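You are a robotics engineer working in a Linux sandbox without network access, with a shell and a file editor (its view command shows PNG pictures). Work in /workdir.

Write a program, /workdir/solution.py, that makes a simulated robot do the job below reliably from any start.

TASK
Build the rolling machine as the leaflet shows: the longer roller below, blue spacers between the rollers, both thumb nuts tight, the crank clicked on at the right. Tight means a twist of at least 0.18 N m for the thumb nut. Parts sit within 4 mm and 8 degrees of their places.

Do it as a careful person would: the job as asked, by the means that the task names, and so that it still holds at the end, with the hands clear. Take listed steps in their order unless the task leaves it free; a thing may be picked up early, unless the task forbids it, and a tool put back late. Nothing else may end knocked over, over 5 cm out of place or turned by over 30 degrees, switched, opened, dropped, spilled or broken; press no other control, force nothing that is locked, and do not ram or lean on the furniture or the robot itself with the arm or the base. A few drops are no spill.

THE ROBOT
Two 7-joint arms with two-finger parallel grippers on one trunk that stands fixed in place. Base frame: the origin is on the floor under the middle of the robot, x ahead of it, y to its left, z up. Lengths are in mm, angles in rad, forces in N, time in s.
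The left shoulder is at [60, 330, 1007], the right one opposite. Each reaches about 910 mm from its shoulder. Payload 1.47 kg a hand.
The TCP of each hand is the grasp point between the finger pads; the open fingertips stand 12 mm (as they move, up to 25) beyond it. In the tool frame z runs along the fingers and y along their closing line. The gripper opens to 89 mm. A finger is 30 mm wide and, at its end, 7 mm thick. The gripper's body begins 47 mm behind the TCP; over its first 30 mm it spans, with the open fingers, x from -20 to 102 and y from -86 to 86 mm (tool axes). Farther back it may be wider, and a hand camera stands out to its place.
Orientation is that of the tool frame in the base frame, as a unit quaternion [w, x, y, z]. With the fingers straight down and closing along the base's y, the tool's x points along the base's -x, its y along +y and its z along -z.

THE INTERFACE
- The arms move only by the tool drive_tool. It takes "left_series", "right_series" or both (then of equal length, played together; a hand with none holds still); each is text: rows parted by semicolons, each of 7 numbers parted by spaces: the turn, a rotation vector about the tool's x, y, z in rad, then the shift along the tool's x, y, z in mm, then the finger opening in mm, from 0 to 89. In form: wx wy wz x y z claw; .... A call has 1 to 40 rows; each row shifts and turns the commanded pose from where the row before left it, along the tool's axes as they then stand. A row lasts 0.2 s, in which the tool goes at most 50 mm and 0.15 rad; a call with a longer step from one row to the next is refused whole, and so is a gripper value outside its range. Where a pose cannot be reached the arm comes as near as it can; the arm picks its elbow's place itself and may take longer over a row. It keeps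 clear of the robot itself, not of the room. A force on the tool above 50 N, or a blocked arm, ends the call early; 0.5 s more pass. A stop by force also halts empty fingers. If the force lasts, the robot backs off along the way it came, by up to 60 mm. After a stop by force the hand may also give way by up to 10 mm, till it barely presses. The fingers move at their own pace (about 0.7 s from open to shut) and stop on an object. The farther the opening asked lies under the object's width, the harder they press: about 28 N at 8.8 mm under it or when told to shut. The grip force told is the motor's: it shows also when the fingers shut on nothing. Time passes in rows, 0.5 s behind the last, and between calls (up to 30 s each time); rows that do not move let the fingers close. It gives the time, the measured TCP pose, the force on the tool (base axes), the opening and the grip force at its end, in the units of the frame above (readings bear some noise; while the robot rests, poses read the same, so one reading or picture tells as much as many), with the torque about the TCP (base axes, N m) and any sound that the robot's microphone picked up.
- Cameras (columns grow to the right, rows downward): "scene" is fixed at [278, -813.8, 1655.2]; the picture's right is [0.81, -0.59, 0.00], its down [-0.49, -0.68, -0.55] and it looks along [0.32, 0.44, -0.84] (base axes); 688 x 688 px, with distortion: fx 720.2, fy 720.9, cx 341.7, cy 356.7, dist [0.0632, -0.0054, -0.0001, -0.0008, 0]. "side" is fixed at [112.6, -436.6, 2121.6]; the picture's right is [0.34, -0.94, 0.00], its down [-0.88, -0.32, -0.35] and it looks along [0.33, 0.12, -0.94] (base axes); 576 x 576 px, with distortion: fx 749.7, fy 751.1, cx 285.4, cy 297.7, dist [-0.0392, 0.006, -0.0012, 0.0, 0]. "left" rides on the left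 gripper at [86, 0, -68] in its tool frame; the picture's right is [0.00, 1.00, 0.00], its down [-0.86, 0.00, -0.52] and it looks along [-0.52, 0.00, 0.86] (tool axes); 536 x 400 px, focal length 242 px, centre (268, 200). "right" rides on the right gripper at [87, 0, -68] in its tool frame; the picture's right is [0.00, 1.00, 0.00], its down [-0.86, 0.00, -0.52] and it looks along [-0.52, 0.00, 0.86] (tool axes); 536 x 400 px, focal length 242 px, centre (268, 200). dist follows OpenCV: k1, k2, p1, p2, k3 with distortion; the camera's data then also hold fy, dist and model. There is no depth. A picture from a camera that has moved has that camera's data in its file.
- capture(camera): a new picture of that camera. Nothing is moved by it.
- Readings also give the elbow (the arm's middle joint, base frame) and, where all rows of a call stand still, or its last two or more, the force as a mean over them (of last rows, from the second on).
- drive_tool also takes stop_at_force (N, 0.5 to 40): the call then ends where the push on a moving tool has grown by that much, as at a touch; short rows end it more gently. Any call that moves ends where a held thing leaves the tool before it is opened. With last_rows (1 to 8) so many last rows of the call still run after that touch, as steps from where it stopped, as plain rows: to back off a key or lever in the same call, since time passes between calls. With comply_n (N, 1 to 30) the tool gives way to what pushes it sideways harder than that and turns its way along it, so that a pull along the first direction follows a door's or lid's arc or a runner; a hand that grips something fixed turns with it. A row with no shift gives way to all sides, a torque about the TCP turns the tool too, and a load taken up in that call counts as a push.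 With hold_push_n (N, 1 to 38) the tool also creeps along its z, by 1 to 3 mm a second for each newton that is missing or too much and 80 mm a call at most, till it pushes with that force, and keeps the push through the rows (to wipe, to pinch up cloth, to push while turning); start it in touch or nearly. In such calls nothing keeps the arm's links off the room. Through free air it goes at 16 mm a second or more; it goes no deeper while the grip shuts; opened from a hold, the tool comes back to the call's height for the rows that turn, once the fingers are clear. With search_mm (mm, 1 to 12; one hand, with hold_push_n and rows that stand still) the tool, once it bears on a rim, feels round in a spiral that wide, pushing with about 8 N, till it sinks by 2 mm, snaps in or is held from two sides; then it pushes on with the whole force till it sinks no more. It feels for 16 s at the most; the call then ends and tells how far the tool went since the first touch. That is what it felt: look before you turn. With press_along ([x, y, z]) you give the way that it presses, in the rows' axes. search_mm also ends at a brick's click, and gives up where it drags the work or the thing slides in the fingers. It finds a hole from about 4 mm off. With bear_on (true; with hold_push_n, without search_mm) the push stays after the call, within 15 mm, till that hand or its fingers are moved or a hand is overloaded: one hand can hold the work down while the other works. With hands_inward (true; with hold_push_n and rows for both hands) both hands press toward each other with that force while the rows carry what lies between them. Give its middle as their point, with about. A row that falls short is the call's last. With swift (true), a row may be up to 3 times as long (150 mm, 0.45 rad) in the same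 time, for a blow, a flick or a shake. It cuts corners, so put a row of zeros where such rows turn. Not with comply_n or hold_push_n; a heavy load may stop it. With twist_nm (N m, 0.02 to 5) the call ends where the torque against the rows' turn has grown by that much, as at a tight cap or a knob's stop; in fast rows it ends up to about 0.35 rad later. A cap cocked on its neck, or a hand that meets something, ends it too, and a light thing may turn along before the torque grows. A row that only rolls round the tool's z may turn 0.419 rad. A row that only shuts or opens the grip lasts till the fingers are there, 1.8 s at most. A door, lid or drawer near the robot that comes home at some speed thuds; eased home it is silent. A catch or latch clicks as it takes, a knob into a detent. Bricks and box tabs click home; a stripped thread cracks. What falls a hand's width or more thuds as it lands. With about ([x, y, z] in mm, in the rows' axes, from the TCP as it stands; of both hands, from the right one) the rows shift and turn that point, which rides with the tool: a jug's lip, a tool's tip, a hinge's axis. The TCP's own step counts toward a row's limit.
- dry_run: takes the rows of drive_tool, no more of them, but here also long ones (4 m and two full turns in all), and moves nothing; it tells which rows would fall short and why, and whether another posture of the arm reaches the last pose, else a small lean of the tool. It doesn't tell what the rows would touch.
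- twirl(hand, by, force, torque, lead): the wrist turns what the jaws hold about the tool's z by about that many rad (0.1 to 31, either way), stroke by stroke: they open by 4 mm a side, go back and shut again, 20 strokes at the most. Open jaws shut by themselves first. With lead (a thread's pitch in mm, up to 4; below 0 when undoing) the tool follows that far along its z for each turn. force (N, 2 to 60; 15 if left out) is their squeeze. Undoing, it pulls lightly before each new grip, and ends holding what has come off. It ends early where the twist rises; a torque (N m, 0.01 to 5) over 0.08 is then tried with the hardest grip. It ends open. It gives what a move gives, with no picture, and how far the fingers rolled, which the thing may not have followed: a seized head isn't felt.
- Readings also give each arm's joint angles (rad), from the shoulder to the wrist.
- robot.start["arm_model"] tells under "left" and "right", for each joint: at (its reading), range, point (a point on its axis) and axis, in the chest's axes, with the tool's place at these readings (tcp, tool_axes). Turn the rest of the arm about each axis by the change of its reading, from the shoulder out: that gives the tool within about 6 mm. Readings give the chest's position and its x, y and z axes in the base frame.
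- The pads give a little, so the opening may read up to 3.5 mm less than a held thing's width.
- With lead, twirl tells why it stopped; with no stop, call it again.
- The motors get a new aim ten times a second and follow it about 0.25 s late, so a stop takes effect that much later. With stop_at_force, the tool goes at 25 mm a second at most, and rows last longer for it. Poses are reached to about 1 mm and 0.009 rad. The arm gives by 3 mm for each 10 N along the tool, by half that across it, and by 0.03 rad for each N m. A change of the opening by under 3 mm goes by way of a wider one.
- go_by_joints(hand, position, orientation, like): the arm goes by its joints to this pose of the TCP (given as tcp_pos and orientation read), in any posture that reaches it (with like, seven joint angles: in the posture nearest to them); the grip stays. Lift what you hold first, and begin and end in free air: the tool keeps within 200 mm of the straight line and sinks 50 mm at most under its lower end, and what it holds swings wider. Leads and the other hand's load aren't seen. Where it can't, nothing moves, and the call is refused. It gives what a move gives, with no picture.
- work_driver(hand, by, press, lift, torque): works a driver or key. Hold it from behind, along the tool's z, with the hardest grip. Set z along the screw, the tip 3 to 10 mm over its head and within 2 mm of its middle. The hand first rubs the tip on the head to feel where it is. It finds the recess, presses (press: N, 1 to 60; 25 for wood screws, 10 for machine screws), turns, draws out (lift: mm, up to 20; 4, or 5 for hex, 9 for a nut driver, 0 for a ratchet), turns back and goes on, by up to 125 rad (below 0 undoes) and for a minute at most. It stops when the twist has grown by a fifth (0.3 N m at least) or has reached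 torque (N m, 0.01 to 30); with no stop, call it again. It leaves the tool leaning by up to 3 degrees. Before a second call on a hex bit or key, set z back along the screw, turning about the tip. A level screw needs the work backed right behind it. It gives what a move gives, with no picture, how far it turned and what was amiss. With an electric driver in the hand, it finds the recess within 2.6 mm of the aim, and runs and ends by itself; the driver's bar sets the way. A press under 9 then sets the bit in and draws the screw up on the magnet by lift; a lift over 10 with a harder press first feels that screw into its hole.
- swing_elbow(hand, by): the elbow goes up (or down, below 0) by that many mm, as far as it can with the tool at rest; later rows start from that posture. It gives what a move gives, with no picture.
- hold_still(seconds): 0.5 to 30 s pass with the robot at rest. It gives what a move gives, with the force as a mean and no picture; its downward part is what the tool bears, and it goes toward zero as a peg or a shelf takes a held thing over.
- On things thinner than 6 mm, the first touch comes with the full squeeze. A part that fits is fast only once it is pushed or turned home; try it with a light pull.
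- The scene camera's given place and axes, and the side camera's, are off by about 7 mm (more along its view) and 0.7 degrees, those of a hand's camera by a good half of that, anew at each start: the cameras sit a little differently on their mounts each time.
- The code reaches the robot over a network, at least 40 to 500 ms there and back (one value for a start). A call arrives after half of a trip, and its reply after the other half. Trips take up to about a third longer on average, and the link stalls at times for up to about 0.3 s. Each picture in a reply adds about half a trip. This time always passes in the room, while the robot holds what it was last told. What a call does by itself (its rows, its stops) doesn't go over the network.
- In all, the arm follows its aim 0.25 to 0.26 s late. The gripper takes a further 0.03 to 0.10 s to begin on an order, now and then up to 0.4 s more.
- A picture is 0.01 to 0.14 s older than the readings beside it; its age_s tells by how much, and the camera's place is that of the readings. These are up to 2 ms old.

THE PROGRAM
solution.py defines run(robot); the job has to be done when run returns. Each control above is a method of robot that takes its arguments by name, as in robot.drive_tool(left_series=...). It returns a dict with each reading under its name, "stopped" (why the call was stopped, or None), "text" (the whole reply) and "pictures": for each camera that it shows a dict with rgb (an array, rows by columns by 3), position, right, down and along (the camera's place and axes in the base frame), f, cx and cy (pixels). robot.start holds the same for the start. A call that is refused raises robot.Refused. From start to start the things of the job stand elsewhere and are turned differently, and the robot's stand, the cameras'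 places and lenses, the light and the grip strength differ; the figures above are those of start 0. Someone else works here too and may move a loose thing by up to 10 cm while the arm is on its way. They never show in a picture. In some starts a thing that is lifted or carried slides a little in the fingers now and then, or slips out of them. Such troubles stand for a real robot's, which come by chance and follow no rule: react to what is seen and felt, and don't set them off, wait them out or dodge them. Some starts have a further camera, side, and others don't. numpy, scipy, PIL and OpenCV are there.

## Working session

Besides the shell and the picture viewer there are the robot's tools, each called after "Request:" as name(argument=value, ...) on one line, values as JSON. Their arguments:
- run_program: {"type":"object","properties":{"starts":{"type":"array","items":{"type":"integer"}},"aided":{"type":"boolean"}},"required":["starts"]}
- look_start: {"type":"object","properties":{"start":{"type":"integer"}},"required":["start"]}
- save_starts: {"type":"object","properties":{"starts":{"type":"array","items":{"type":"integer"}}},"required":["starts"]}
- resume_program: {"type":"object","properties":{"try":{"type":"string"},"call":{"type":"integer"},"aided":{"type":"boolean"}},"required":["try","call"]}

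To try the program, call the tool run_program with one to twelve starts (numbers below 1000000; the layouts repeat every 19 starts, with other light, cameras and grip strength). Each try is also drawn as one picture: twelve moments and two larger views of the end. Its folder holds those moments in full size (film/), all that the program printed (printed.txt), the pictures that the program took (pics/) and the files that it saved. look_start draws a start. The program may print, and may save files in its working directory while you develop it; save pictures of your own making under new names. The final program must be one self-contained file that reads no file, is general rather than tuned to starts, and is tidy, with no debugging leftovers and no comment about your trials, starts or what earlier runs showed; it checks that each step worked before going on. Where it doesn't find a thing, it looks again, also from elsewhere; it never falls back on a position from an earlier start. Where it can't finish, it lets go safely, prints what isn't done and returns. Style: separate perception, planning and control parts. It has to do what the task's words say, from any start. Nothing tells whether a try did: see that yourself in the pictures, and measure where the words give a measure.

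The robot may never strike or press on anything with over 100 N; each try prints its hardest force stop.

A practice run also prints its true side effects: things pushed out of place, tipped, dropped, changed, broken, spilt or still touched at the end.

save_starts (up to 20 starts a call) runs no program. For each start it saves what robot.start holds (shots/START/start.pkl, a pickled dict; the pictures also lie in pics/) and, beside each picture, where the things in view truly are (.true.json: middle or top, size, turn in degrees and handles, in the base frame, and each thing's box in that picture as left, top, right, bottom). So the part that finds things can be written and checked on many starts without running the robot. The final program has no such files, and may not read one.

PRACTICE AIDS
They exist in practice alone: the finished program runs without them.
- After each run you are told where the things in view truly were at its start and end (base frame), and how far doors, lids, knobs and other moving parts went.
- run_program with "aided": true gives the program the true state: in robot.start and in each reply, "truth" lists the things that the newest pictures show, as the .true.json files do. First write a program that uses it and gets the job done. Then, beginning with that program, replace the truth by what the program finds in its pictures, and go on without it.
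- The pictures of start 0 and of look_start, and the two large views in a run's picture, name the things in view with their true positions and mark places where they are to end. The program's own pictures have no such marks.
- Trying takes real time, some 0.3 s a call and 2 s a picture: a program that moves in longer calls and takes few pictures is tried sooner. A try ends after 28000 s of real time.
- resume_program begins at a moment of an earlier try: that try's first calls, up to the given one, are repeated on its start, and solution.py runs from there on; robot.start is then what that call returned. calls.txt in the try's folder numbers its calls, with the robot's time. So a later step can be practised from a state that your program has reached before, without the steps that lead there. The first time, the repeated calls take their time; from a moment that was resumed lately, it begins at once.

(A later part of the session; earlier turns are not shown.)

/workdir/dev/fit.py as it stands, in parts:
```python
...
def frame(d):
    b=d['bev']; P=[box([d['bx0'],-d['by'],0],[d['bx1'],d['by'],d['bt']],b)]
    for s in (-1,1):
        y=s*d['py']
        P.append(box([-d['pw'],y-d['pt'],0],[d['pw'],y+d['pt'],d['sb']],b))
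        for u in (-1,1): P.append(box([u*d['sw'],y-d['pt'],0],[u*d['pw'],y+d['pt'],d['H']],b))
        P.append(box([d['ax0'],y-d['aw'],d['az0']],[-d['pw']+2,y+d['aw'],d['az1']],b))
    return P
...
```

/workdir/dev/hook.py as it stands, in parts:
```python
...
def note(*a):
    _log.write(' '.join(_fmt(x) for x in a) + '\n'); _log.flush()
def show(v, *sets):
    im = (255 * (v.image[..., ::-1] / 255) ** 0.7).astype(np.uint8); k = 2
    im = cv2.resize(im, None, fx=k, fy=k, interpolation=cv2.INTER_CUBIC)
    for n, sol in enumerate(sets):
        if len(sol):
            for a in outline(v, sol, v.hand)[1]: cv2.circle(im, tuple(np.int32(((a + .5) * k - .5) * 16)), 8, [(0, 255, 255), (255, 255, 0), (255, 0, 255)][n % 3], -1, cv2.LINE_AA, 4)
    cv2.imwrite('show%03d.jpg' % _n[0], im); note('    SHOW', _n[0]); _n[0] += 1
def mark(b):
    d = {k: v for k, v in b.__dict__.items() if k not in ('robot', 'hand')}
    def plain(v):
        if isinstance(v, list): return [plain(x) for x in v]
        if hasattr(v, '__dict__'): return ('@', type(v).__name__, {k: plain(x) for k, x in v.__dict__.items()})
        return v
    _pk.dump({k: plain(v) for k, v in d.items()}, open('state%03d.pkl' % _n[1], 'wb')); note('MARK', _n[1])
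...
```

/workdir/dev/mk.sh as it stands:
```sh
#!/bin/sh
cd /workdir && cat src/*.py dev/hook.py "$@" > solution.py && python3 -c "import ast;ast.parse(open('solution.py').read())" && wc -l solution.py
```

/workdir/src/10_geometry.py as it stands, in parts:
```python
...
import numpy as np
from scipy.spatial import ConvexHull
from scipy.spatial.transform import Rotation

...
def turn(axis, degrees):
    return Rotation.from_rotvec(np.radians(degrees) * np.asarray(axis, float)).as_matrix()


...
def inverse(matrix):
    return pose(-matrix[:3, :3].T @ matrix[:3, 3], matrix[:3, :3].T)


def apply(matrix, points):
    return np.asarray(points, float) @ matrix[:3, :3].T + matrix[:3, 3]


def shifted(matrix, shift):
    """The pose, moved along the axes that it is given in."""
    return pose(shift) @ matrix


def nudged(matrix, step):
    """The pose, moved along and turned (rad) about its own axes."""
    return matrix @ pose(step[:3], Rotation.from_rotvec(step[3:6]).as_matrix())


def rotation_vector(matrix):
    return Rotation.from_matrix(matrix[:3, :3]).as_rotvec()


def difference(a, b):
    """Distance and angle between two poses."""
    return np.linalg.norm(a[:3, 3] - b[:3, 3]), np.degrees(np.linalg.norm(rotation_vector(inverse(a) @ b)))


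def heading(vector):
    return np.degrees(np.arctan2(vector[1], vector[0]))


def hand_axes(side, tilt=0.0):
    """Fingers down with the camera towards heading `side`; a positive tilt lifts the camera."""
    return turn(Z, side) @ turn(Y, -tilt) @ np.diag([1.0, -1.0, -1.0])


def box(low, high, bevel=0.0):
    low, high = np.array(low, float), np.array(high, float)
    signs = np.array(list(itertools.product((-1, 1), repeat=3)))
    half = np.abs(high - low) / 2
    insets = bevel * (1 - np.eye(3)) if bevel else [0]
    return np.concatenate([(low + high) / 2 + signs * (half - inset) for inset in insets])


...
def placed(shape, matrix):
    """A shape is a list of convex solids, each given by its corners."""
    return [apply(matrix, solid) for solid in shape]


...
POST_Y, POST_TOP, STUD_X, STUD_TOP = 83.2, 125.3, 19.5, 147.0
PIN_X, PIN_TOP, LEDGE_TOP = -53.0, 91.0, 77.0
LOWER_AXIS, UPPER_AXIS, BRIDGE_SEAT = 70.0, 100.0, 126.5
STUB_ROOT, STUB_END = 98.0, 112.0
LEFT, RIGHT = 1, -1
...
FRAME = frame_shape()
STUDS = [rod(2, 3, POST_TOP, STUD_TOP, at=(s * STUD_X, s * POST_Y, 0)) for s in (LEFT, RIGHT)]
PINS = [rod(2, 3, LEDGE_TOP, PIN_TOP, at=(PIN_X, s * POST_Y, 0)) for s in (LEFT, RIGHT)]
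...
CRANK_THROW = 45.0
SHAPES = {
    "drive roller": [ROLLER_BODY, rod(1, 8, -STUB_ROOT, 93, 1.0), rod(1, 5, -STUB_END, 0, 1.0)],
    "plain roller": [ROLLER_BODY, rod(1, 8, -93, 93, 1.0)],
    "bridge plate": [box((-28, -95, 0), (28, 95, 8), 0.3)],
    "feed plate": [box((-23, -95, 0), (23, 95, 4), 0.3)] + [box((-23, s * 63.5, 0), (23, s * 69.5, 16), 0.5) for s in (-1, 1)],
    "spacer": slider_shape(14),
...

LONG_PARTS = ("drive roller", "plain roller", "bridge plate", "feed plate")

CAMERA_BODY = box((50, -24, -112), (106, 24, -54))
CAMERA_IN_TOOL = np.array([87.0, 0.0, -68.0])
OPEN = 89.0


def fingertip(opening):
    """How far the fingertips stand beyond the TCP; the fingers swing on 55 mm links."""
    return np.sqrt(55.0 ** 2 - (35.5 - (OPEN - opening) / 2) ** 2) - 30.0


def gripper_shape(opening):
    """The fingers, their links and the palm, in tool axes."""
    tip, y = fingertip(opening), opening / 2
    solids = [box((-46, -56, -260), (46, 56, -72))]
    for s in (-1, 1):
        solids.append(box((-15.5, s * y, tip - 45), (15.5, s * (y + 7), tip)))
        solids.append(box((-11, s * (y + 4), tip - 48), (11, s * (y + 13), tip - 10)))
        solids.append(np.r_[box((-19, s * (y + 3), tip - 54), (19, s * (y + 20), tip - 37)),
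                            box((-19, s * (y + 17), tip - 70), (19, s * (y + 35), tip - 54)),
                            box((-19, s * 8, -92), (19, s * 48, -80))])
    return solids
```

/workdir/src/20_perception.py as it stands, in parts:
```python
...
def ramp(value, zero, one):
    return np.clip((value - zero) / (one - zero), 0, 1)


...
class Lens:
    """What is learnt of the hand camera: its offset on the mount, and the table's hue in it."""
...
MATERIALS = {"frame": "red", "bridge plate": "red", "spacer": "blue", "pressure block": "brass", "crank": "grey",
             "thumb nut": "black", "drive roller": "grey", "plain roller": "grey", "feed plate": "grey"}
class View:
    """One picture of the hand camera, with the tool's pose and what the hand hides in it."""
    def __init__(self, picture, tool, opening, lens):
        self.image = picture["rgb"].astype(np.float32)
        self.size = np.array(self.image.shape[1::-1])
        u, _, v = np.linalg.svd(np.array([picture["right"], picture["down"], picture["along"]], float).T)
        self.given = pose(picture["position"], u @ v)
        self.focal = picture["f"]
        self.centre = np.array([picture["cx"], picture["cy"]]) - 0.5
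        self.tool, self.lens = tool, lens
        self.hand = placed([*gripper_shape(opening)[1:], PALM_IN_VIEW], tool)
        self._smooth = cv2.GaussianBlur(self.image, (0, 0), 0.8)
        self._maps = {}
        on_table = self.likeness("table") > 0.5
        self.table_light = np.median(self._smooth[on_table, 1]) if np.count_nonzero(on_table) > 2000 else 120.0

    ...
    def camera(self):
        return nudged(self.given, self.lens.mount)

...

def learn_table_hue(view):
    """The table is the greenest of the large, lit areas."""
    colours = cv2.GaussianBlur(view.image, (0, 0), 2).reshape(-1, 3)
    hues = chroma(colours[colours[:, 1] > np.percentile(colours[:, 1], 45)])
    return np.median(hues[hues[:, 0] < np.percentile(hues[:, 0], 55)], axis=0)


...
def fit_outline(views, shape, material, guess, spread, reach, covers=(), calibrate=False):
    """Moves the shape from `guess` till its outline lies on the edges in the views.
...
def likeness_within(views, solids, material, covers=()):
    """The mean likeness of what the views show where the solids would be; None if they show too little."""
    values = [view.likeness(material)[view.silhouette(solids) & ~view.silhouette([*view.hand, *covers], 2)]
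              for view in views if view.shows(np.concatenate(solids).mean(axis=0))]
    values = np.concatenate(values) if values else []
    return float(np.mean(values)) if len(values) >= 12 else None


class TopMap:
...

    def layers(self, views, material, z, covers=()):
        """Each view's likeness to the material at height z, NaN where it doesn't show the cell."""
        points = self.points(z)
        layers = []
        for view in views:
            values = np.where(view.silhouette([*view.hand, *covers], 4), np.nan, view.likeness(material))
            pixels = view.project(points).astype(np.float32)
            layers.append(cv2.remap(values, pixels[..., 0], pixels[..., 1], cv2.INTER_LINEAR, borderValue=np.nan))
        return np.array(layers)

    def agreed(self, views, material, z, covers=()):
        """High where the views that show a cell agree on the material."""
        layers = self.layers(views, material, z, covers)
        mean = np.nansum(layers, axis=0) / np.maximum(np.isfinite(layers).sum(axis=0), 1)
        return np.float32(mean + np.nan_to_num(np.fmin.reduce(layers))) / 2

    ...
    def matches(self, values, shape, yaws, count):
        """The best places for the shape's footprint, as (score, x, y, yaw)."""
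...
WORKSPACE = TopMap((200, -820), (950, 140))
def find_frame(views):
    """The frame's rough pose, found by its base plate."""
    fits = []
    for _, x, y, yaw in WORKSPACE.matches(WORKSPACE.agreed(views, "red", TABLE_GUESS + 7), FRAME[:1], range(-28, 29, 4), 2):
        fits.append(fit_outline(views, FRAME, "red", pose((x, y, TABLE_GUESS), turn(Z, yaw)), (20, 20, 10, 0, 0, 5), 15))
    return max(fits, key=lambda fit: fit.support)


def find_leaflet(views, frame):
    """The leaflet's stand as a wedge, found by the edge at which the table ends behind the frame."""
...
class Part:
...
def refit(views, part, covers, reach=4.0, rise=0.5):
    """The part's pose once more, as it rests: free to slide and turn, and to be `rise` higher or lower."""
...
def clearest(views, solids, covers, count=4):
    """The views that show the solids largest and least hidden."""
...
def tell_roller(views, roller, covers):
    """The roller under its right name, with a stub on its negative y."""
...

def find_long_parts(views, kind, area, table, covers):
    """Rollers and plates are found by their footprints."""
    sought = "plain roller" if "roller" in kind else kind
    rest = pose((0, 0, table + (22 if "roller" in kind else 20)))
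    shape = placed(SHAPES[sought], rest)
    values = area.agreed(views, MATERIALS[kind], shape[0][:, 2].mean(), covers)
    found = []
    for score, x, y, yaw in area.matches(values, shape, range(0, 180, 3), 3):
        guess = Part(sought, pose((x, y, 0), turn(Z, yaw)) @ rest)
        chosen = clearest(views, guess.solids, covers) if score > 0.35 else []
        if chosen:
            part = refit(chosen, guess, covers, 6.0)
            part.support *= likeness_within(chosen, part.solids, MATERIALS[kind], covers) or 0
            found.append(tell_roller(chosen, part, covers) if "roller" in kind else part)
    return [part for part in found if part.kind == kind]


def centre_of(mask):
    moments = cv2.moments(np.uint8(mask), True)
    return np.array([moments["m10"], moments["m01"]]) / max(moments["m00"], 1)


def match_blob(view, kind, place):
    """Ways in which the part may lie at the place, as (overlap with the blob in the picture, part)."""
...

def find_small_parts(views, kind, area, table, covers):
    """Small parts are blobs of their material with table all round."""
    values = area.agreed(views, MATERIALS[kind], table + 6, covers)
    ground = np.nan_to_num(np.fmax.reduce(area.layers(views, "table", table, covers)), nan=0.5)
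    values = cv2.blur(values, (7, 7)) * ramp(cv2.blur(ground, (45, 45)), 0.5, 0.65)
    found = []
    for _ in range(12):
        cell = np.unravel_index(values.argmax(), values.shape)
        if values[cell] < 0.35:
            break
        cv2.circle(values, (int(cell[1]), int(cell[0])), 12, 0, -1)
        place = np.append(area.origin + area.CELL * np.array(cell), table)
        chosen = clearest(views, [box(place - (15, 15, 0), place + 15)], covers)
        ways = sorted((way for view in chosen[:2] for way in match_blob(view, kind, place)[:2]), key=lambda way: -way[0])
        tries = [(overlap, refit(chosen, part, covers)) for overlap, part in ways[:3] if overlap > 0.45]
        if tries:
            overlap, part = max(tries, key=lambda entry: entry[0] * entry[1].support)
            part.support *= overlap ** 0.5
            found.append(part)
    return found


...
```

```bash
cd /workdir && python3 - <<'E'
p='src/10_geometry.py'; s=open(p).read()
s=s.replace('''LONG_PARTS = ("drive roller", "plain roller", "bridge plate", "feed plate")
''','''LONG_PARTS = ("drive roller", "plain roller", "bridge plate", "feed plate")
SLIDERS = ("spacer", "pressure block")


def seat(kind, end):
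    """The part's place in the frame's axes; `end` tells the post, where there are two of a kind."""
    if kind == "crank":
        return pose((0, -STUB_ROOT, LOWER_AXIS), np.array([-Z, X, -Y]).T)
    return pose({"drive roller": (0, 0, LOWER_AXIS), "plain roller": (0, 0, UPPER_AXIS),
                 "spacer": (0, end * POST_Y, LOWER_AXIS + 8), "pressure block": (0, end * POST_Y, UPPER_AXIS + 8),
                 "bridge plate": (0, 0, BRIDGE_SEAT), "thumb nut": (end * STUD_X, end * POST_Y, BRIDGE_SEAT + 8),
                 "feed plate": (PIN_X, 0, LEDGE_TOP)}[kind])


def symmetries(kind):
    """Turns about its z that leave the part as it was."""
    turns = {"drive roller": [0], "crank": [0], "thumb nut": range(0, 360, 30)}.get(kind, (0, 180))
    return [pose(rotation=turn(Z, angle)) for angle in turns]


def surface_points(solids, spacing):
    """Points spread over the faces of the solids."""
    points = list(solids)
    for solid in solids:
        for a, b, c in solid[ConvexHull(solid).simplices]:
            steps = int(max(np.linalg.norm(b - a), np.linalg.norm(c - a), np.linalg.norm(c - b)) / spacing) + 1
            u, v = np.array([(i, j) for i in range(steps + 1) for j in range(steps + 1 - i)]).T / steps
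            points.append(a + np.outer(u, b - a) + np.outer(v, c - a))
    points = np.concatenate(points)
    return points[np.unique(np.round(points / (0.6 * spacing)), axis=0, return_index=True)[1]]


@functools.cache
def shape_points(kind):
    return surface_points(FRAME + STUDS + PINS if kind == "frame" else SHAPES[kind], 4.0)

''')
s=s.replace('''    """The fingers, their links and the palm, in tool axes."""
    tip, y = fingertip(opening), opening / 2
    solids = [box((-46, -56, -260), (46, 56, -72))]
''','''    """The two fingers and their links, in tool axes."""
    tip, y = fingertip(opening), opening / 2
    solids = []
''')
s=s.replace('''CAMERA_BODY = box((50, -24, -112), (106, 24, -54))
''','''PALM = box((-46, -56, -260), (46, 56, -72))
CAMERA_BODY = box((50, -24, -112), (106, 24, -54))
''')
open(p,'w').write(s)

p='src/20_perception.py'; s=open(p).read()
s=s.replace("gripper_shape(opening)[1:]","gripper_shape(opening)")
s=s.replace('''    def layers(self, views''','''    def cell(self, points):
        cells = np.clip(np.int32((np.asarray(points)[..., :2] - self.origin) / self.CELL), 0, np.array(self.cells) - 1)
        return cells[..., 0], cells[..., 1]

    def layers(self, views''')
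a=s.index('def find_long_parts'); b=s.index('def centre_of')
s=s[:a]+'''def find_long_parts(views, kind, table, covers):
    """Rollers and plates are found by their footprints."""
    sought = "plain roller" if "roller" in kind else kind
    rest = pose((0, 0, table + (22 if "roller" in kind else 20)))
    shape = placed(SHAPES[sought], rest)
    values = WORKSPACE.agreed(views, MATERIALS[kind], shape[0][:, 2].mean(), covers)
    found = []
    for score, x, y, yaw in WORKSPACE.matches(values, shape, range(0, 180, 3), 3):
        guess = Part(sought, pose((x, y, 0), turn(Z, yaw)) @ rest)
        chosen = clearest(views, guess.solids, covers) if score > 0.35 else []
        if chosen:
            part = refit(chosen, guess, covers, 6.0)
            part.support *= likeness_within(chosen, part.solids, MATERIALS[kind], covers) or 0
            found.append(tell_roller(chosen, part, covers) if "roller" in kind else part)
    return [part for part in found if part.kind == kind]


'''+s[b:]
a=s.index('def find_small_parts')
s=s[:a]+'''def find_bare_table(views, table, covers):
    """Two maps: where the bare table is seen, and what lies within the table's edges."""
    seen = np.nan_to_num(np.fmax.reduce(WORKSPACE.layers(views, "table", table, covers))) > 0.5
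    _, labels, sizes, _ = cv2.connectedComponentsWithStats(cv2.morphologyEx(np.uint8(seen), cv2.MORPH_OPEN, np.ones((5, 5))))
    bare = np.uint8(labels == 1 + sizes[1:, cv2.CC_STAT_AREA].argmax())
    return bare, cv2.fillConvexPoly(np.zeros_like(bare), cv2.convexHull(cv2.findNonZero(bare)), 1)


def find_small_parts(views, kind, table, covers):
    """Small parts are blobs of their material with some bare table round them."""
    bare, within = find_bare_table(views, table, covers)
    values = WORKSPACE.agreed(views, MATERIALS[kind], table + 6, covers) * cv2.erode(within, np.ones((7, 7)))
    values = cv2.blur(values, (7, 7)) * ramp(cv2.blur(np.float32(bare | 1 - within), (45, 45)), 0.35, 0.5)
    found = []
    for _ in range(10):
        cell = np.unravel_index(values.argmax(), values.shape)
        if values[cell] < 0.35:
            break
        cv2.circle(values, (int(cell[1]), int(cell[0])), 12, 0, -1)
        place = WORKSPACE.points(table)[cell]
        chosen = clearest(views, [box(place - (15, 15, 0), place + 15)], covers)
        ways = sorted((way for view in chosen[:3] for way in match_blob(view, kind, place)[:2]), key=lambda way: -way[0])
        tries = [(overlap, refit(chosen, part, covers)) for overlap, part in ways[:3] if overlap > 0.45]
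        if tries:
            overlap, part = max(tries, key=lambda entry: entry[0] * entry[1].support)
            part.support *= overlap ** 0.5
            found.append(part)
    return found


def overlap(part, other):
    """Whether two parts claim the same place."""
    points = apply(part.pose, shape_points(part.kind))[::5]
    gaps = KDTree(apply(other.pose, shape_points(other.kind))).query(points)[0]
    return np.mean(gaps < 5) > 0.25


def find_parts(views, kinds, table, covers):
    """The parts of these kinds that the views show, the best seen first."""
    found = [part for kind in kinds
             for part in (find_long_parts if kind in LONG_PARTS else find_small_parts)(views, kind, table, covers)]
    distinct = []
    for part in sorted(found, key=lambda part: -part.support):
        if part.support > 0.3 and not any(overlap(part, other) for other in distinct):
            distinct.append(part)
    return distinct


def fit_held(view, part):
    """The held part (given in tool axes) as the view shows it; it may have slid on the pads."""
    shape = placed(SHAPES[part.kind], pose(rotation=part.pose[:3, :3]))
    guess = view.tool @ pose(part.pose[:3, 3])
    near, far = (fit_outline([view], shape, MATERIALS[part.kind], guess, spread, reach)
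                 for spread, reach in (((1.5, 1, 1, 1, 2, 1), 3), ((5, 1, 5, 1, 8, 1), 9)))
    fit = far if far.support > near.support + 0.1 else near
    note("  in hand", near.points, near.support, inverse(guess) @ near.pose, far.support, inverse(guess) @ far.pose)
    return Part(part.kind, inverse(view.tool) @ fit.pose @ pose(rotation=part.pose[:3, :3]), fit.support)


def in_front(view, part, solids):
    """Those of the solids that hide some of the part."""
    eye = view.camera[:3, 3]
    rays = apply(part.pose, shape_points(part.kind))[::3] - eye
    hiding = []
    for solid in solids:
        faces = ConvexHull(solid).equations
        slopes = rays @ faces[:, :3].T
        shares = -(faces[:, :3] @ eye + faces[:, 3]) / np.where(slopes == 0, 1e-9, slopes)
        enter, leave = np.where(slopes < 0, shares, 0).max(axis=1), np.where(slopes >= 0, shares, 2).min(axis=1)
        if np.any((enter < leave) & (enter < 0.985)):
            hiding.append(solid)
    return hiding


def presence(view, part, others):
    """From 0 to 1: how well the view shows the part's material where the part is to be."""
    return likeness_within([view], part.solids, MATERIALS[part.kind], in_front(view, part, others)) or 0.0


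LIES = {"spacer": [(pose(), range(0, 180, 15))], "pressure block": [(pose(), range(0, 180, 15))],
        "thumb nut": [(pose(), [0])], "crank": [(pose((-21, 0, 0)), range(0, 360, 12))]}


@dataclass
class Scene:
    """What is known of the table and the things on it."""
    frame: np.ndarray
    leaflet: list = field(default_factory=list)
    loose: list = field(default_factory=list)
    built: list = field(default_factory=list)
    room: np.ndarray = None     # for each cell of the workspace: how far the bare table reaches round it

    @property
    def table(self):
        return self.frame[2, 3]

    @property
    def machine(self):
        return [*placed(FRAME + STUDS + PINS, self.frame), *(solid for part in self.built for solid in part.solids)]

    def obstacles(self, without=None):
        """Points on all things."""
        points = [apply(part.pose, shape_points(part.kind)) for part in self.loose + self.built if part is not without]
        points += [surface_points(self.leaflet, 12.0)] if self.leaflet else []
        return np.concatenate([apply(self.frame, shape_points("frame")), *points])

    def update(self, views, kinds):
        covers = self.machine + self.leaflet
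        self.loose = find_parts(views, kinds, self.table, covers)
        bare = find_bare_table(views, self.table, covers)[0]
        self.room = cv2.distanceTransform(bare, cv2.DIST_L2, 3) * WORKSPACE.CELL


'''
open(p,'w').write(s)
p='src/10_geometry.py'; s=open(p).read()
s=s.replace("from scipy.spatial import ConvexHull","from scipy.spatial import ConvexHull, KDTree")
open(p,'w').write(s)
E
cat > src/30_planning.py <<'E'
# =============================================================================
# Planning
# =============================================================================
class Kinematics:
    """The arm's joint angles for a tool pose, in the posture with the elbow up."""
    USUAL = np.array([0.0, -0.3, 0.0, 1.9, 0.0, 1.0, 0.0])

    def __init__(self, start, name):
        model = start["arm_model"][name]
        chest = np.array(start["chest position"])
        self.at, self.limits = np.array(model["at"]), np.array(model["range"])
        self.axes = np.array(model["axis"]) / np.linalg.norm(model["axis"], axis=1)[:, None]
        self.points = np.array(model["point"]) + chest
        self.tool = pose(model["tcp"] + chest, Rotation.from_matrix(np.array(model["tool_axes"]).T).as_matrix())

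    def forward(self, angles):
        """The tool's pose and its Jacobian, with lengths in units of 300 mm."""
        chain, axes, points = np.eye(4), [], []
        turns = Rotation.from_rotvec(self.axes * (angles - self.at)[:, None]).as_matrix()
        for axis, point, rotation in zip(self.axes, self.points, turns):
            axes.append(chain[:3, :3] @ axis)
            points.append(apply(chain, point))
            chain = chain @ pose(point - rotation @ point, rotation)
        tool = chain @ self.tool
        return tool, np.r_[np.cross(axes, tool[:3, 3] - np.array(points)).T / 300, np.array(axes).T]

    def bearing(self, tool):
        return heading(apply(tool, (0, 0, -250)) - self.points[0])

    def side(self, tool, roll=0.0):
        """The camera's heading, counted on from the arm's as the wrist, at about `roll` rad, has turned it."""
        expected = self.bearing(tool) - np.degrees(roll)
        return expected + (heading(tool[:3, 1]) + 90 - expected + 180) % 360 - 180

    def solve(self, tool, margin=0.1):
        """Joint angles that keep clear of the limits and of a stretched elbow; None where there are none."""
        bearing = self.bearing(tool)
        usual = self.USUAL + np.radians([bearing, 0, 0, 0, 0, 0, bearing - self.side(tool)])
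        low, high = self.limits[:, 0] + margin, self.limits[:, 1] - margin
        low[3] = 0.72
        angles = usual.copy()
        for step in range(40):
            reached, jacobian = self.forward(angles)
            error = np.r_[(tool[:3, 3] - reached[:3, 3]) / 300, rotation_vector(tool @ inverse(reached))]
            if step > 10 and np.abs(error).max() < 0.003:
                return angles
            drift = 0.4 * (usual - angles) * [0, 0, 1, 0, 0, 0, 0] if step < 10 else np.zeros(7)
            change = drift + jacobian.T @ np.linalg.solve(jacobian @ jacobian.T + 0.003 * np.eye(6), error - jacobian @ drift)
            angles = np.clip(angles + change / max(1, np.abs(change).max() / 0.4), low, high)
        return None


def hand_shape(opening):
    return [*gripper_shape(opening), PALM, CAMERA_BODY]


@functools.cache
def hand_points(opening):
    return surface_points(hand_shape(opening), 12.0)


@functools.cache
def hand_faces(opening):
    return [ConvexHull(solid).equations for solid in hand_shape(opening)]


def clearance(tool, opening, obstacles):
    """The least gap between the hand and the obstacles' points."""
    local = apply(inverse(tool), obstacles)
    local = local[np.all(np.abs(local - (30, 0, -110)) < (100, 110, 170), axis=1)]
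    gaps = [(local @ faces[:, :3].T + faces[:, 3]).max(axis=1).min() for faces in hand_faces(opening) if len(local)]
    return min(gaps, default=25.0)


def route(scene, start, goal, sides, body, via=()):
    """Poses from over the start to over the goal, on which the points of `body` pass well above all things.

    `sides` are the camera's headings at both ends; `via` are places on the table to pass over.
    """
    obstacles = scene.obstacles()
    relief = np.full(WORKSPACE.cells, scene.table + 45, np.float32)
    np.maximum.at(relief, WORKSPACE.cell(obstacles), obstacles[:, 2])
    relief = cv2.dilate(relief, cv2.getStructuringElement(cv2.MORPH_ELLIPSE, (21, 21))) + 18

    corners = np.array([point[:2] for point in (start[:3, 3], *via, goal[:3, 3])])
    run = np.r_[0, np.cumsum(np.linalg.norm(np.diff(corners, axis=0), axis=1) + 1e-6)]
    leans = Rotation.from_matrix([turn(Z, -side) @ tool[:3, :3] for side, tool in zip(sides, (start, goal))])
    angle = np.hypot(sides[1] - sides[0], np.degrees((leans[0].inv() * leans[1]).magnitude()))
    shares = np.linspace(0, 1, int(max(run[-1] / 33, angle / 7.5)) + 2)
    path = [pose([*(np.interp(share * run[-1], run, axis) for axis in corners.T), 0],
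                 turn(Z, np.interp(share, (0, 1), sides)) @ Slerp((0, 1), leans)(share).as_matrix()) for share in shares]

    heights = np.array([(relief[WORKSPACE.cell(points)] - points[:, 2]).max() for points in (apply(tool, body) for tool in path)])
    heights[[0, -1]] = np.maximum(heights[[0, -1]], (start[2, 3], goal[2, 3]))
    for first, last in itertools.combinations(range(len(path)), 2):
        heights[first:last + 1] = np.maximum(heights[first:last + 1], np.linspace(*heights[[first, last]], last - first + 1))
    return [shifted(tool, height * Z) for tool, height in zip(path, heights)]


def way_in(kind):
    """Shifts from its seat, in the frame's axes, at which the part is looked at, brought on, lined up and let go."""
    level = seat(kind, 0)[2, 3]
    if kind == "crank":
        return np.outer([STUB_END - STUB_ROOT + 12, STUB_END - STUB_ROOT + 4, 0], -Y)
    if kind == "feed plate":
        return np.array([(-12, 0, STUD_TOP + 8 - level), (-12, 0, PIN_TOP + 8 - level), (0, 0, PIN_TOP + 8 - level), (0, 0, 0)])
    if kind in SLIDERS:
        return np.outer(POST_TOP - level + np.array([24, 2, 8.5 - SHAPES[kind][0][:, 2].max()]), Z)
    over = (POST_TOP + 17 if "roller" in kind else STUD_TOP + 3) - level
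    return np.outer([over + 8, over, 0], Z)


@dataclass(eq=False)
class Grip:
    tool: np.ndarray    # the tool's pose in the part's axes
    width: float
    opening: float      # on the way in and out
    cost: float = 0.0


def grip_at(point, depth, side, tilt, width, opening, cost=0.0, aside=0.0):
    """A grip that has the part's `point` `depth` behind the shut fingertips and `aside` towards the camera."""
    tool = pose(point, hand_axes(side, tilt)) @ pose((-aside, 0, depth - fingertip(width)))
    return Grip(tool, width, opening, cost)


def fitting_grips(kind):
    """Grips in which the part can be put into the machine."""
    if "roller" in kind:
        return [grip_at((0, 0, 0), 7, side, 15, 28, 46) for side in (90, -90)]
    if kind == "bridge plate":
        return [grip_at((0, 0, 4), depth, side, 0, 56, 74, 3 - depth / 3) for side in (90, -90) for depth in (9, 3)]
    if kind == "feed plate":
        return [grip_at((0, y, 16), 10.5 - tilt / 5, side, tilt, 6, 20, abs(tilt - 10) / 10, -tilt / 4)
                for y in (66.5, -66.5) for side in (0, 180) for tilt in (0, 10, 20)]
    if kind == "thumb nut":
        return [grip_at((0, 0, 14), 11, side, 0, 27.5, 44) for side in range(0, 360, 30)]
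    if kind == "crank":
        return [grip_at((0, 0, 12.5), 6, 0, 45, 22, 40, aside=-7)]
    return [grip_at((0, 0, SHAPES[kind][0][:, 2].max()), 7.5, side, 0, 14, 30) for side in (0, 180)]


@functools.cache
def carrying_grips(kind):
    """Grips that will do for laying a small part somewhere else."""
    if kind in LONG_PARTS:
        return []
    if kind in SLIDERS:
        holds = [(0, 2, side, 24 if side % 180 else 14) for side in range(0, 360, 90)]
    elif kind == "crank":
        holds = [(*hold, side, width) for side in range(0, 360, 30) for *hold, width in ((0, 3, 22), (CRANK_THROW, 22, 16))]
    else:
        holds = [(0, 2, side, 27.5) for side in range(0, 360, 30)]
    grips = []
    for (x, lowest, side, width), tilt in itertools.product(holds, (0, 15, -15, 30, 45)):
        aside = np.clip(-tilt / 5, -7, 7)
        level = lowest + (15.5 - abs(aside)) * np.sin(np.radians(abs(tilt)))
        grips.append(grip_at((x, 0, level), 0, side, tilt, width, width + 16, abs(tilt) / 15 + x / 30, aside))
    return [grip for grip in grips if clearance(grip.tool, grip.opening, shape_points(kind)) > 3]


LOOK_HEIGHTS = (70, 30)


def taking_cost(kinematics, obstacles, table, place, grip):
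    """How awkward it is to come down on a part at the place with this grip; infinite where it can't be done."""
    tools = [shifted(place @ grip.tool, height * Z) for height in (0, 15, *LOOK_HEIGHTS)]
    fingers, body = (np.concatenate(placed(shape, tools[0]))[:, 2].min() - table
                     for shape in (gripper_shape(grip.width), [PALM, CAMERA_BODY]))
    if fingers < 0 or body < 8:
        return np.inf
    gap = min(clearance(tool, grip.opening, obstacles) for tool in tools)
    if gap < 1.5:
        return np.inf
    postures = [kinematics.solve(tool) for tool in (tools[0], tools[2])]
    if any(angles is None for angles in postures):
        return np.inf
    return grip.cost + 0.3 * abs(postures[0][6]) + 0.5 * abs(postures[0][4]) + (12 - min(gap, 12)) / 4


def plan_fitting(kinematics, scene, part, end):
    """The best grip, and the part's seat in the frame's axes as it suits that grip; None if there is none."""
    obstacles = scene.obstacles(part)
    options = []
    for grip in fitting_grips(part.kind):
        cost = taking_cost(kinematics, obstacles, scene.table, part.pose, grip)
        for symmetry in symmetries(part.kind) if np.isfinite(cost) else []:
            target = seat(part.kind, end) @ symmetry
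            tools = [scene.frame @ shifted(target, shift) @ grip.tool for shift in way_in(part.kind)]
            angles = kinematics.solve(tools[-1])
            if angles is not None and abs(angles[6]) < 2.6:
                gap = min(clearance(tool, grip.opening, obstacles) for tool in tools)
                if gap > -0.5:
                    options.append((cost + abs(angles[6]) - min(gap, 8) / 4, grip, target))
    return min(options, key=lambda option: option[0])[1:] if options else None


def plan_moving(kinematics, scene, part):
    """A grip and a bare spot to lay the part on, so that it can be taken for fitting; None if there is none."""
    obstacles = scene.obstacles(part)

    def cost(place, grip):
        return taking_cost(kinematics, obstacles, scene.table, place, grip)

    grips = sorted(((cost(part.pose, grip), grip) for grip in carrying_grips(part.kind)), key=lambda option: option[0])
    spots = apply(scene.frame, [(x, y, 0) for y in (-250, -290, -210, -330) for x in (-20, -70, 30, -120)])
    for spot in spots[scene.room[WORKSPACE.cell(spots)] > 55]:
        places = [pose(spot, turn(Z, yaw)) for yaw in range(0, 360, 30)]
        places = [(min(cost(place, grip) for grip in fitting_grips(part.kind)), place) for place in places]
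        options = [(first + cost(place, grip) + last, grip, place)
                   for first, grip in grips[:4] for last, place in places if np.isfinite(first + last)]
        best = min(options, key=lambda option: option[0], default=[np.inf])
        if np.isfinite(best[0]):
            return best[1:]
    return None


def camera_pose(position, side, tilt):
    """The tool pose that brings the camera to the position."""
    return pose(position, hand_axes(side, tilt)) @ pose(-CAMERA_IN_TOOL)


E
sed -i 's/from scipy.spatial.transform import Rotation/from scipy.spatial.transform import Rotation, Slerp/' src/10_geometry.py
cat > src/40_control.py <<'E'
# =============================================================================
# Control
# =============================================================================
class Mishap(Exception):
    """A step didn't go as planned; the job may try it again."""


class Hand:
    """Moves of one arm.

    Rows count from the commanded pose, which isn't told, and the joints stick and slip around it.
    So `aim` estimates it from the rows sent and the poses read, with `doubt` as its variance.
    """
    STICKING = 0.4

    def __init__(self, robot, name):
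        self.robot, self.name = robot, name
        self.opening = OPEN
        self.held_width = None
        self.take(robot.start)

    def reading(self, key):
        return self.reply[f"{self.name}_{key}"]

    @property
    def pose(self):
        w, x, y, z = self.reading("orientation")
        return pose(self.reading("tcp_pos"), Rotation.from_quat([x, y, z, w]).as_matrix())

    @property
    def width(self):
        return self.reading("gripper_width")

    @property
    def angles(self):
        return np.array(self.reading("joint angles"))

    def take(self, reply):
        """Takes the reply of a call after which the commanded pose is known from the reading alone."""
        self.reply = reply
        self.aim, self.doubt = self.pose, self.STICKING ** 2

    def check_hold(self):
        if self.held_width and self.width < 0.5 * self.held_width:
            self.held_width = None
            self.take(self.reply)
            raise Mishap("it slipped out of the fingers")

    def drive(self, rows, **options):
        """Plays rows of turn and shift; False if they were cut short."""
        for first in range(0, len(rows), 40):
            series = "; ".join(" ".join(f"{value:.5f}" for value in (*row, self.opening)) for row in rows[first:first + 40])
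            self.reply = self.robot.drive_tool(**{f"{self.name}_series": series}, **options)
            self.check_hold()
            if self.reply["stopped"]:
                self.take(self.reply)
                return False
        return True

    def move(self, *goals, step=45.0, **options):
        """Goes through the poses on straight lines, `step` mm to a row at most; False if it was cut short."""
        rows = []
        for goal in goals:
            spin, shift = rotation_vector(inverse(self.aim) @ goal), goal[:3, 3] - self.aim[:3, 3]
            count = int(max(np.linalg.norm(shift) / step, np.linalg.norm(spin) / 0.145)) + 1
            for number in range(count):
                axes = self.aim[:3, :3] @ Rotation.from_rotvec(spin * number / count).as_matrix()
                rows.append(np.r_[spin, axes.T @ shift] / count)
            self.aim = goal
            self.doubt += (0.008 * np.linalg.norm(shift)) ** 2 + (3 * np.linalg.norm(spin)) ** 2 + 0.01
        if not self.drive(rows, **options):
            return False
        miss = inverse(self.aim) @ self.pose
        gain = 1.0 if np.linalg.norm(miss[:3, 3]) > 3 else self.doubt / (self.doubt + self.STICKING ** 2)
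        self.aim = nudged(self.aim, gain * np.r_[miss[:3, 3], rotation_vector(miss)])
        self.doubt = gain * self.STICKING ** 2
        return True

    def go(self, *goals, force=8.0):
        """Goes slowly through poses near things, and expects no touch."""
        if not self.move(*goals, step=10, stop_at_force=force):
            raise Mishap("the hand met something")

    def settle(self, goal, rounds=4):
        """Goes to a near pose as exactly as the arm can."""
        for _ in range(rounds):
            self.go(goal)
            distance, angle = difference(self.pose, goal)
            if distance < 0.5 and angle < 0.3 and self.doubt < 0.08:
                break
        if difference(self.pose, goal)[0] > 3:
            raise Mishap("the arm doesn't get there")

    def feel(self, by, force, step=2.0):
        """Goes by the given shift or till a touch; returns how far it went."""
        start = self.aim[:3, 3]
        self.move(shifted(self.aim, by), step=step, stop_at_force=force)
        return (self.pose[:3, 3] - start) @ by / np.linalg.norm(by)

    def search(self, direction, force, radius):
        """Presses along the direction and feels round for the hole; returns how far it went."""
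        start = self.pose
        self.drive([np.zeros(6)] * 3, hold_push_n=force, search_mm=radius, press_along=(direction @ start[:3, :3]).tolist())
        self.take(self.reply)
        return (self.pose[:3, 3] - start[:3, 3]) @ direction

    def open(self, opening):
        self.opening, self.held_width = opening, None
        self.drive([np.zeros(6)])

    def grip(self, width):
        """Shuts the fingers; True if they stop on something of about that width."""
        self.open(0.0)
        if abs(self.width - width) < 2.5:
            self.held_width = self.width
        return self.held_width is not None

    def twirl(self, by, **options):
        """Turns what is between the fingers; returns why that stopped, if it did."""
        self.held_width = None
        self.take(self.robot.twirl(hand=self.name, by=by, **options))
        self.opening = self.width
        return self.reply["stopped"]

    def swing(self, goal, angles):
        """Goes by the joints, into the posture nearest to the angles."""
        x, y, z, w = Rotation.from_matrix(goal[:3, :3]).as_quat().tolist()
        try:
            self.take(self.robot.go_by_joints(hand=self.name, position=goal[:3, 3].tolist(), orientation=[w, x, y, z],
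                                              like=angles.tolist()))
        except self.robot.Refused as refusal:
            raise Mishap("the arm can't change its posture") from refusal
        self.check_hold()

    def picture(self):
        return self.robot.capture(camera=self.name)["pictures"][self.name]


E
cat > src/50_job.py <<'E'
# =============================================================================
# The job
# =============================================================================
STEPS = (("drive roller", 0), ("spacer", LEFT), ("spacer", RIGHT), ("plain roller", 0),
         ("pressure block", LEFT), ("pressure block", RIGHT), ("bridge plate", 0),
         ("thumb nut", LEFT), ("thumb nut", RIGHT), ("feed plate", 0), ("crank", 0))
NUT_TORQUE = 0.27

# Viewpoints: the camera's place from the frame's foot, and the hand's side and tilt.
ROUND_THE_FRAME = (((0, 40, 280), 90, 10), ((60, 0, 270), 0, 0), ((-30, 0, 280), 0, 30), ((0, -20, 280), -90, 25),
                   ((0, -170, 240), -90, -15), ((-130, -70, 240), -150, -15))
OVER_THE_TABLE = (((-60, -340, 310), -90, 25), ((-170, -220, 300), 0, 20), ((-10, -230, 300), 0, 30), ((0, 215, 290), 0, 25))
FROM_ELSEWHERE = (((-150, 20, 290), 0, 20), ((-110, 200, 290), 0, 20), ((110, 0, 310), 0, 20), ((90, -290, 280), -60, 20))


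def name_of(kind, end):
    return {LEFT: "left ", RIGHT: "right ", 0: ""}[end] + kind


class Builder:
    def __init__(self, robot):
        self.robot = robot
        self.hand = Hand(robot, "right")
        self.kinematics = Kinematics(robot.start, "right")
        self.lens = Lens()
        self.scene = None
        self.held = None        # the part in the hand, posed in tool axes
        self.grip = None        # the grip last chosen
        self.origin = None      # where the held part lay
        self.way_out = []       # tool poses that lead away from the things, the next one last

    # ---- getting about and looking
    def travel(self, goal, via=()):
        hand = self.hand
        body = hand_points(round(hand.width if self.held else hand.opening))
        if self.held:
            body = np.r_[body, apply(self.held.pose, shape_points(self.held.kind))]
        sides = self.kinematics.side(hand.pose, hand.angles[6]), self.kinematics.side(goal)
        path = route(self.scene, hand.pose, goal, sides, body, via)
        if difference(hand.pose, path[0])[0] > 3:
            hand.go(path[0])
        if not hand.move(*path[1:]):
            raise Mishap("the arm was stopped on its way")
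        distance, angle = difference(hand.pose, path[-1])
        angles = self.kinematics.solve(path[-1], 0.03)
        if angles is not None and (distance > 8 or angle > 4 or np.abs(angles - hand.angles).max() > 1.3):
            high = pose((*(self.scene.frame[:2, 3] + (-100, -100)), self.scene.table + 330), hand.pose[:3, :3])
            hand.go(shifted(hand.pose, 40 * Z))
            hand.move(high)
            hand.swing(pose(high[:3, 3], goal[:3, :3]), angles)
            hand.move(*route(self.scene, hand.pose, goal, (sides[1], sides[1]), body))
        if difference(path[-1], goal)[0] > 3:
            hand.go(goal)

    def look(self):
        return View(self.hand.picture(), self.hand.pose, self.hand.width, self.lens)

    def look_from(self, viewpoints):
        views = []
        for offset, side, tilt in viewpoints:
            self.hand.opening = OPEN
            self.travel(camera_pose(self.scene.frame[:3, 3] + offset, side, tilt))
            views.append(self.look())
        return views

    def set_up(self):
        """Parks the left hand, finds the frame and the hand camera's offset, and looks for all parts."""
        left = Hand(self.robot, "left")
        left.move(pose((330, 300, 1120), left.pose[:3, :3]))
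        first, second = (camera_pose(position, 0, 30) for position in ((540, -440, 1120), (560, -120, 1120)))
        self.hand.swing(first, self.kinematics.solve(first))
        picture = self.hand.picture()
        self.lens.table_hue = learn_table_hue(picture["rgb"])
        views = [View(picture, self.hand.pose, self.hand.width, self.lens)]
        self.hand.move(second)
        views.append(self.look())
        scene = self.scene = Scene(find_frame(views).pose)
        close = self.look_from(ROUND_THE_FRAME)
        for reach in (15, 3):
            fit = fit_outline(close, FRAME, "red", scene.frame, (20, 20, 10, 0, 0, 5), reach, calibrate=True)
            scene.frame = fit.pose
        if fit.support < 0.4:
            raise Mishap("the frame isn't found")
        views += self.look_from(OVER_THE_TABLE)
        scene.leaflet = [find_leaflet(views + close, scene.frame)]
        scene.update(views + close[:2], SHAPES)
        note("frame", scene.frame, fit.support, self.lens.mount, [(p.kind, p.pose, p.support) for p in scene.loose])

    def survey(self, thorough):
        """Looks again for the parts that are still to be built in."""
        self.hand.open(OPEN)
        views = self.look_from(OVER_THE_TABLE + (FROM_ELSEWHERE if thorough else ()))
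        self.scene.update(views, {kind for kind, _ in STEPS[len(self.scene.built):]})
        note("survey", [(p.kind, p.pose, p.support) for p in self.scene.loose])

    def look_at_post(self, end):
        """A view of the post's outside, between the open fingers."""
        self.hand.opening = OPEN
        self.travel(self.scene.frame @ pose((0, end * 135, 160), hand_axes(end * 90)))
        return self.look()

    # ---- taking and laying down
    def pick(self, part, grip):
        """Takes the part, if close looks on the way down still show it there."""
        hand, views = self.hand, []
        self.grip, hand.opening = grip, grip.opening
        self.travel(shifted(part.pose @ grip.tool, LOOK_HEIGHTS[0] * Z))
        self.way_out = [hand.aim]
        for height in LOOK_HEIGHTS:
            if views:
                hand.go(shifted(part.pose @ grip.tool, height * Z))
            views.append(self.look())
            seen = refit(views, part, self.scene.machine)
            note("  seen", part.kind, seen.support, inverse(part.pose) @ seen.pose)
            show(views[-1], seen.solids)
            if seen.support < 0.4:
                raise Mishap("it isn't where it was")
            part.pose = seen.pose
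        tool = part.pose @ grip.tool
        hand.settle(shifted(tool, 24 * Z), 2)
        hand.go(shifted(tool, Z), force=5)
        hand.settle(tool, 2)
        if not hand.grip(grip.width):
            raise Mishap("the fingers missed it")
        self.scene.loose.remove(part)
        self.held, self.origin = Part(part.kind, inverse(hand.pose) @ part.pose), part.pose
        note("  gripped", hand.width, self.held.pose @ grip.tool)
        hand.go(shifted(hand.aim, 25 * Z), force=12)
        self.way_out = []

    def let_go(self):
        self.hand.open(self.grip.opening)
        self.held = None

    def back_out(self):
        while self.way_out:
            self.hand.go(self.way_out.pop(), force=15)

    def lay_down(self, place):
        """Sets the held part down by feel."""
        kind = self.held.kind
        self.travel(shifted(place, 25 * Z) @ inverse(self.held.pose))
        self.way_out = [shifted(self.hand.aim, 15 * Z)]
        self.held = fit_held(self.look(), self.held)
        self.hand.settle(shifted(place, 15 * Z) @ inverse(self.held.pose), 2)
        self.hand.feel(-22 * Z, 4)
        self.let_go()
        self.scene.loose.append(Part(kind, place))
        self.scene.loose.insert(0, self.scene.loose.pop())
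        self.back_out()

    def fetch(self, kind, end):
        """Takes a part of the kind in a grip for fitting it; returns its seat in the frame's axes."""
        for part in [part for part in self.scene.loose if part.kind == kind]:
            plan = plan_fitting(self.kinematics, self.scene, part, end)
            if plan is None and (move := plan_moving(self.kinematics, self.scene, part)):
                note("  moving", move[0].tool, move[1])
                self.pick(part, move[0])
                self.lay_down(move[1])
                part = self.scene.loose[0]
                plan = plan_fitting(self.kinematics, self.scene, part, end)
            if plan:
                self.pick(part, plan[0])
                return plan[1]
        raise Mishap("none is found that can be taken")

    # ---- fitting
    def line_up(self, target, via=()):
        """Holds the part right before its seat, by a look at both; returns the shift that is left to go."""
        scene, shifts = self.scene, way_in(self.held.kind)
        if self.way_out:
            self.back_out()
        else:
            self.travel(scene.frame @ shifted(target, shifts[0]) @ inverse(self.held.pose), via)
        view = self.look()
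        self.held = fit_held(view, self.held)
        load = placed(SHAPES[self.held.kind], view.tool @ self.held.pose)
        fit = fit_outline([view], FRAME, "red", scene.frame, (1.5, 1.5, 0.5, 0, 0, 0.1), 3, load + scene.machine[len(FRAME):])
        note("  frame", fit.support, fit.points, inverse(scene.frame) @ fit.pose)
        show(view, load, placed(FRAME, fit.pose))
        tools = [fit.pose @ shifted(target, shift) @ inverse(self.held.pose) for shift in shifts]
        self.way_out = tools[:1]
        for tool in tools[1:-2]:
            self.hand.go(tool)
            self.way_out.append(tool)
        self.hand.settle(tools[-2])
        self.way_out.append(tools[-2])
        note("  above", inverse(tools[-2]) @ self.hand.pose)
        return tools[-1][:3, 3] - tools[-2][:3, 3]

    def push_in(self, way, tolerance=3.0):
        """Pushes the part along the way, feeling round if it is stopped; True if it gets to the end."""
        length = np.linalg.norm(way)
        went = self.hand.feel(way * (length + 2) / length, 10)
        note("  pushed", went, "of", length)
        if went < length - tolerance:
            went += self.hand.search(way / length, 10, 3)
            note("  searched", went, "of", length)
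        return went > length - tolerance

    def drop_in(self, way):
        """Starts a spacer or block in its slot, and feels whether it slides on down when let go."""
        went = self.hand.feel(way, 10, 1.5)
        note("  pushed", went, "of", np.linalg.norm(way))
        self.hand.open(self.grip.opening)
        return not self.hand.grip(self.grip.width)

    def screw_on(self, way):
        """Sets the nut on the stud and turns it till it is tight."""
        hand = self.hand
        note("  pushed", hand.feel(way * 0.6, 4, 1))
        self.held = None
        for _ in range(6):
            stopped = hand.twirl(31, lead=1.5, torque=NUT_TORQUE)
            show(self.look())
            if stopped:
                break
        if "torque asked for" not in (stopped or ""):
            raise Mishap("it doesn't get tight")
        return True

    def click_on(self, way):
        """Pushes the crank onto the stub till it clicks, and tries it with a light pull."""
        hand, length = self.hand, np.linalg.norm(way)
        direction = way / length
        went = hand.feel(way, 8, 1)
        note("  pushed", went, "of", length)
        if went < 8:
            went += hand.search(direction, 10, 3)
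            note("  searched", went, "of", length)
        went += hand.feel(direction * (length - went + 14), 32, 1)
        note("  pushed", went, "of", length)
        show(self.look())
        hand.feel(-3 * direction, 30)
        hand.open(self.grip.opening)
        hand.grip(self.grip.width)
        pulled = hand.feel(-10 * direction, 4, 1)
        note("  pulled", pulled)
        return pulled < 7

    def fit(self, kind, end):
        target = self.fetch(kind, end)
        fasten = {"spacer": self.drop_in, "pressure block": self.drop_in, "thumb nut": self.screw_on,
                  "crank": self.click_on}.get(kind, self.push_in)
        via = apply(self.scene.frame, [(-115, -POST_Y - 30, 0), (-115, POST_Y - 30, 0)]) if end == LEFT else ()
        for _ in range(3):
            if fasten(self.line_up(target, via)):
                self.let_go()
                self.back_out()
                return
        raise Mishap("it doesn't go in")

    def sits(self, kind, end):
        """Whether a look from the side shows the part in its seat."""
        part = Part(kind, self.scene.frame @ seat(kind, end))
        for post in (LEFT, RIGHT) if kind == "feed plate" else (end or RIGHT,):
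            view = self.look_at_post(post)
            value = presence(view, part, self.scene.machine)
            note("  presence", kind, post, value)
            show(view, part.solids)
            if value < 0.3:
                return False
        return True

    def recover(self):
        """Gets the hand clear, and lays what it still holds back where it lay."""
        if self.hand.held_width is None and self.grip:
            self.let_go()
        self.back_out()
        if self.held:
            self.lay_down(self.origin)

    def install(self, kind, end):
        for attempt in range(4):
            try:
                self.fit(kind, end)
                if self.sits(kind, end):
                    self.scene.built.append(Part(kind, self.scene.frame @ seat(kind, end)))
                    return
                raise Mishap("it isn't seen in its place")
            except Mishap as mishap:
                print(f"The {name_of(kind, end)}: {mishap}.")
                note("MISHAP", kind, end, mishap)
                self.recover()
                self.survey(thorough=attempt > 0)
        raise Mishap(f"the {name_of(kind, end)} can't be fitted")

    def build(self):
        if self.scene is None:
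            self.set_up()
        for step in STEPS[len(self.scene.built):]:
            mark(self)
            note("STEP", step)
            self.install(*step)

    def withdraw(self):
        if self.scene:
            self.recover()
            self.travel(pose(self.scene.frame[:3, 3] + (-120, -200, 260), hand_axes(0)))


def run(robot):
    builder = Builder(robot)
    for action in (builder.build, builder.withdraw):
        try:
            action()
        except Mishap as mishap:
            print(f"Stopped: {mishap}.")
    missing = STEPS[len(builder.scene.built):] if builder.scene else STEPS
    print("Not done: " + ", ".join(name_of(*step) for step in missing) if missing else "The machine is built.")
E
python3 - <<'E'
p='/workdir/src/20_perception.py'; s=open(p).read()
s=s.replace('''def learn_table_hue(view):''','''def learn_table_hue(image):''').replace("cv2.GaussianBlur(view.image, (0, 0), 2)","cv2.GaussianBlur(np.float32(image), (0, 0), 2)")
open(p,'w').write(s)
E
cat > dev/x_setup.py <<'E'

def _run(robot):
    b = Builder(robot); b.set_up(); mark(b)
    for e in (LEFT, RIGHT): show(b.look_at_post(e))
E
dev/mk.sh dev/x_setup.py
```

```text
1433 solution.py
```

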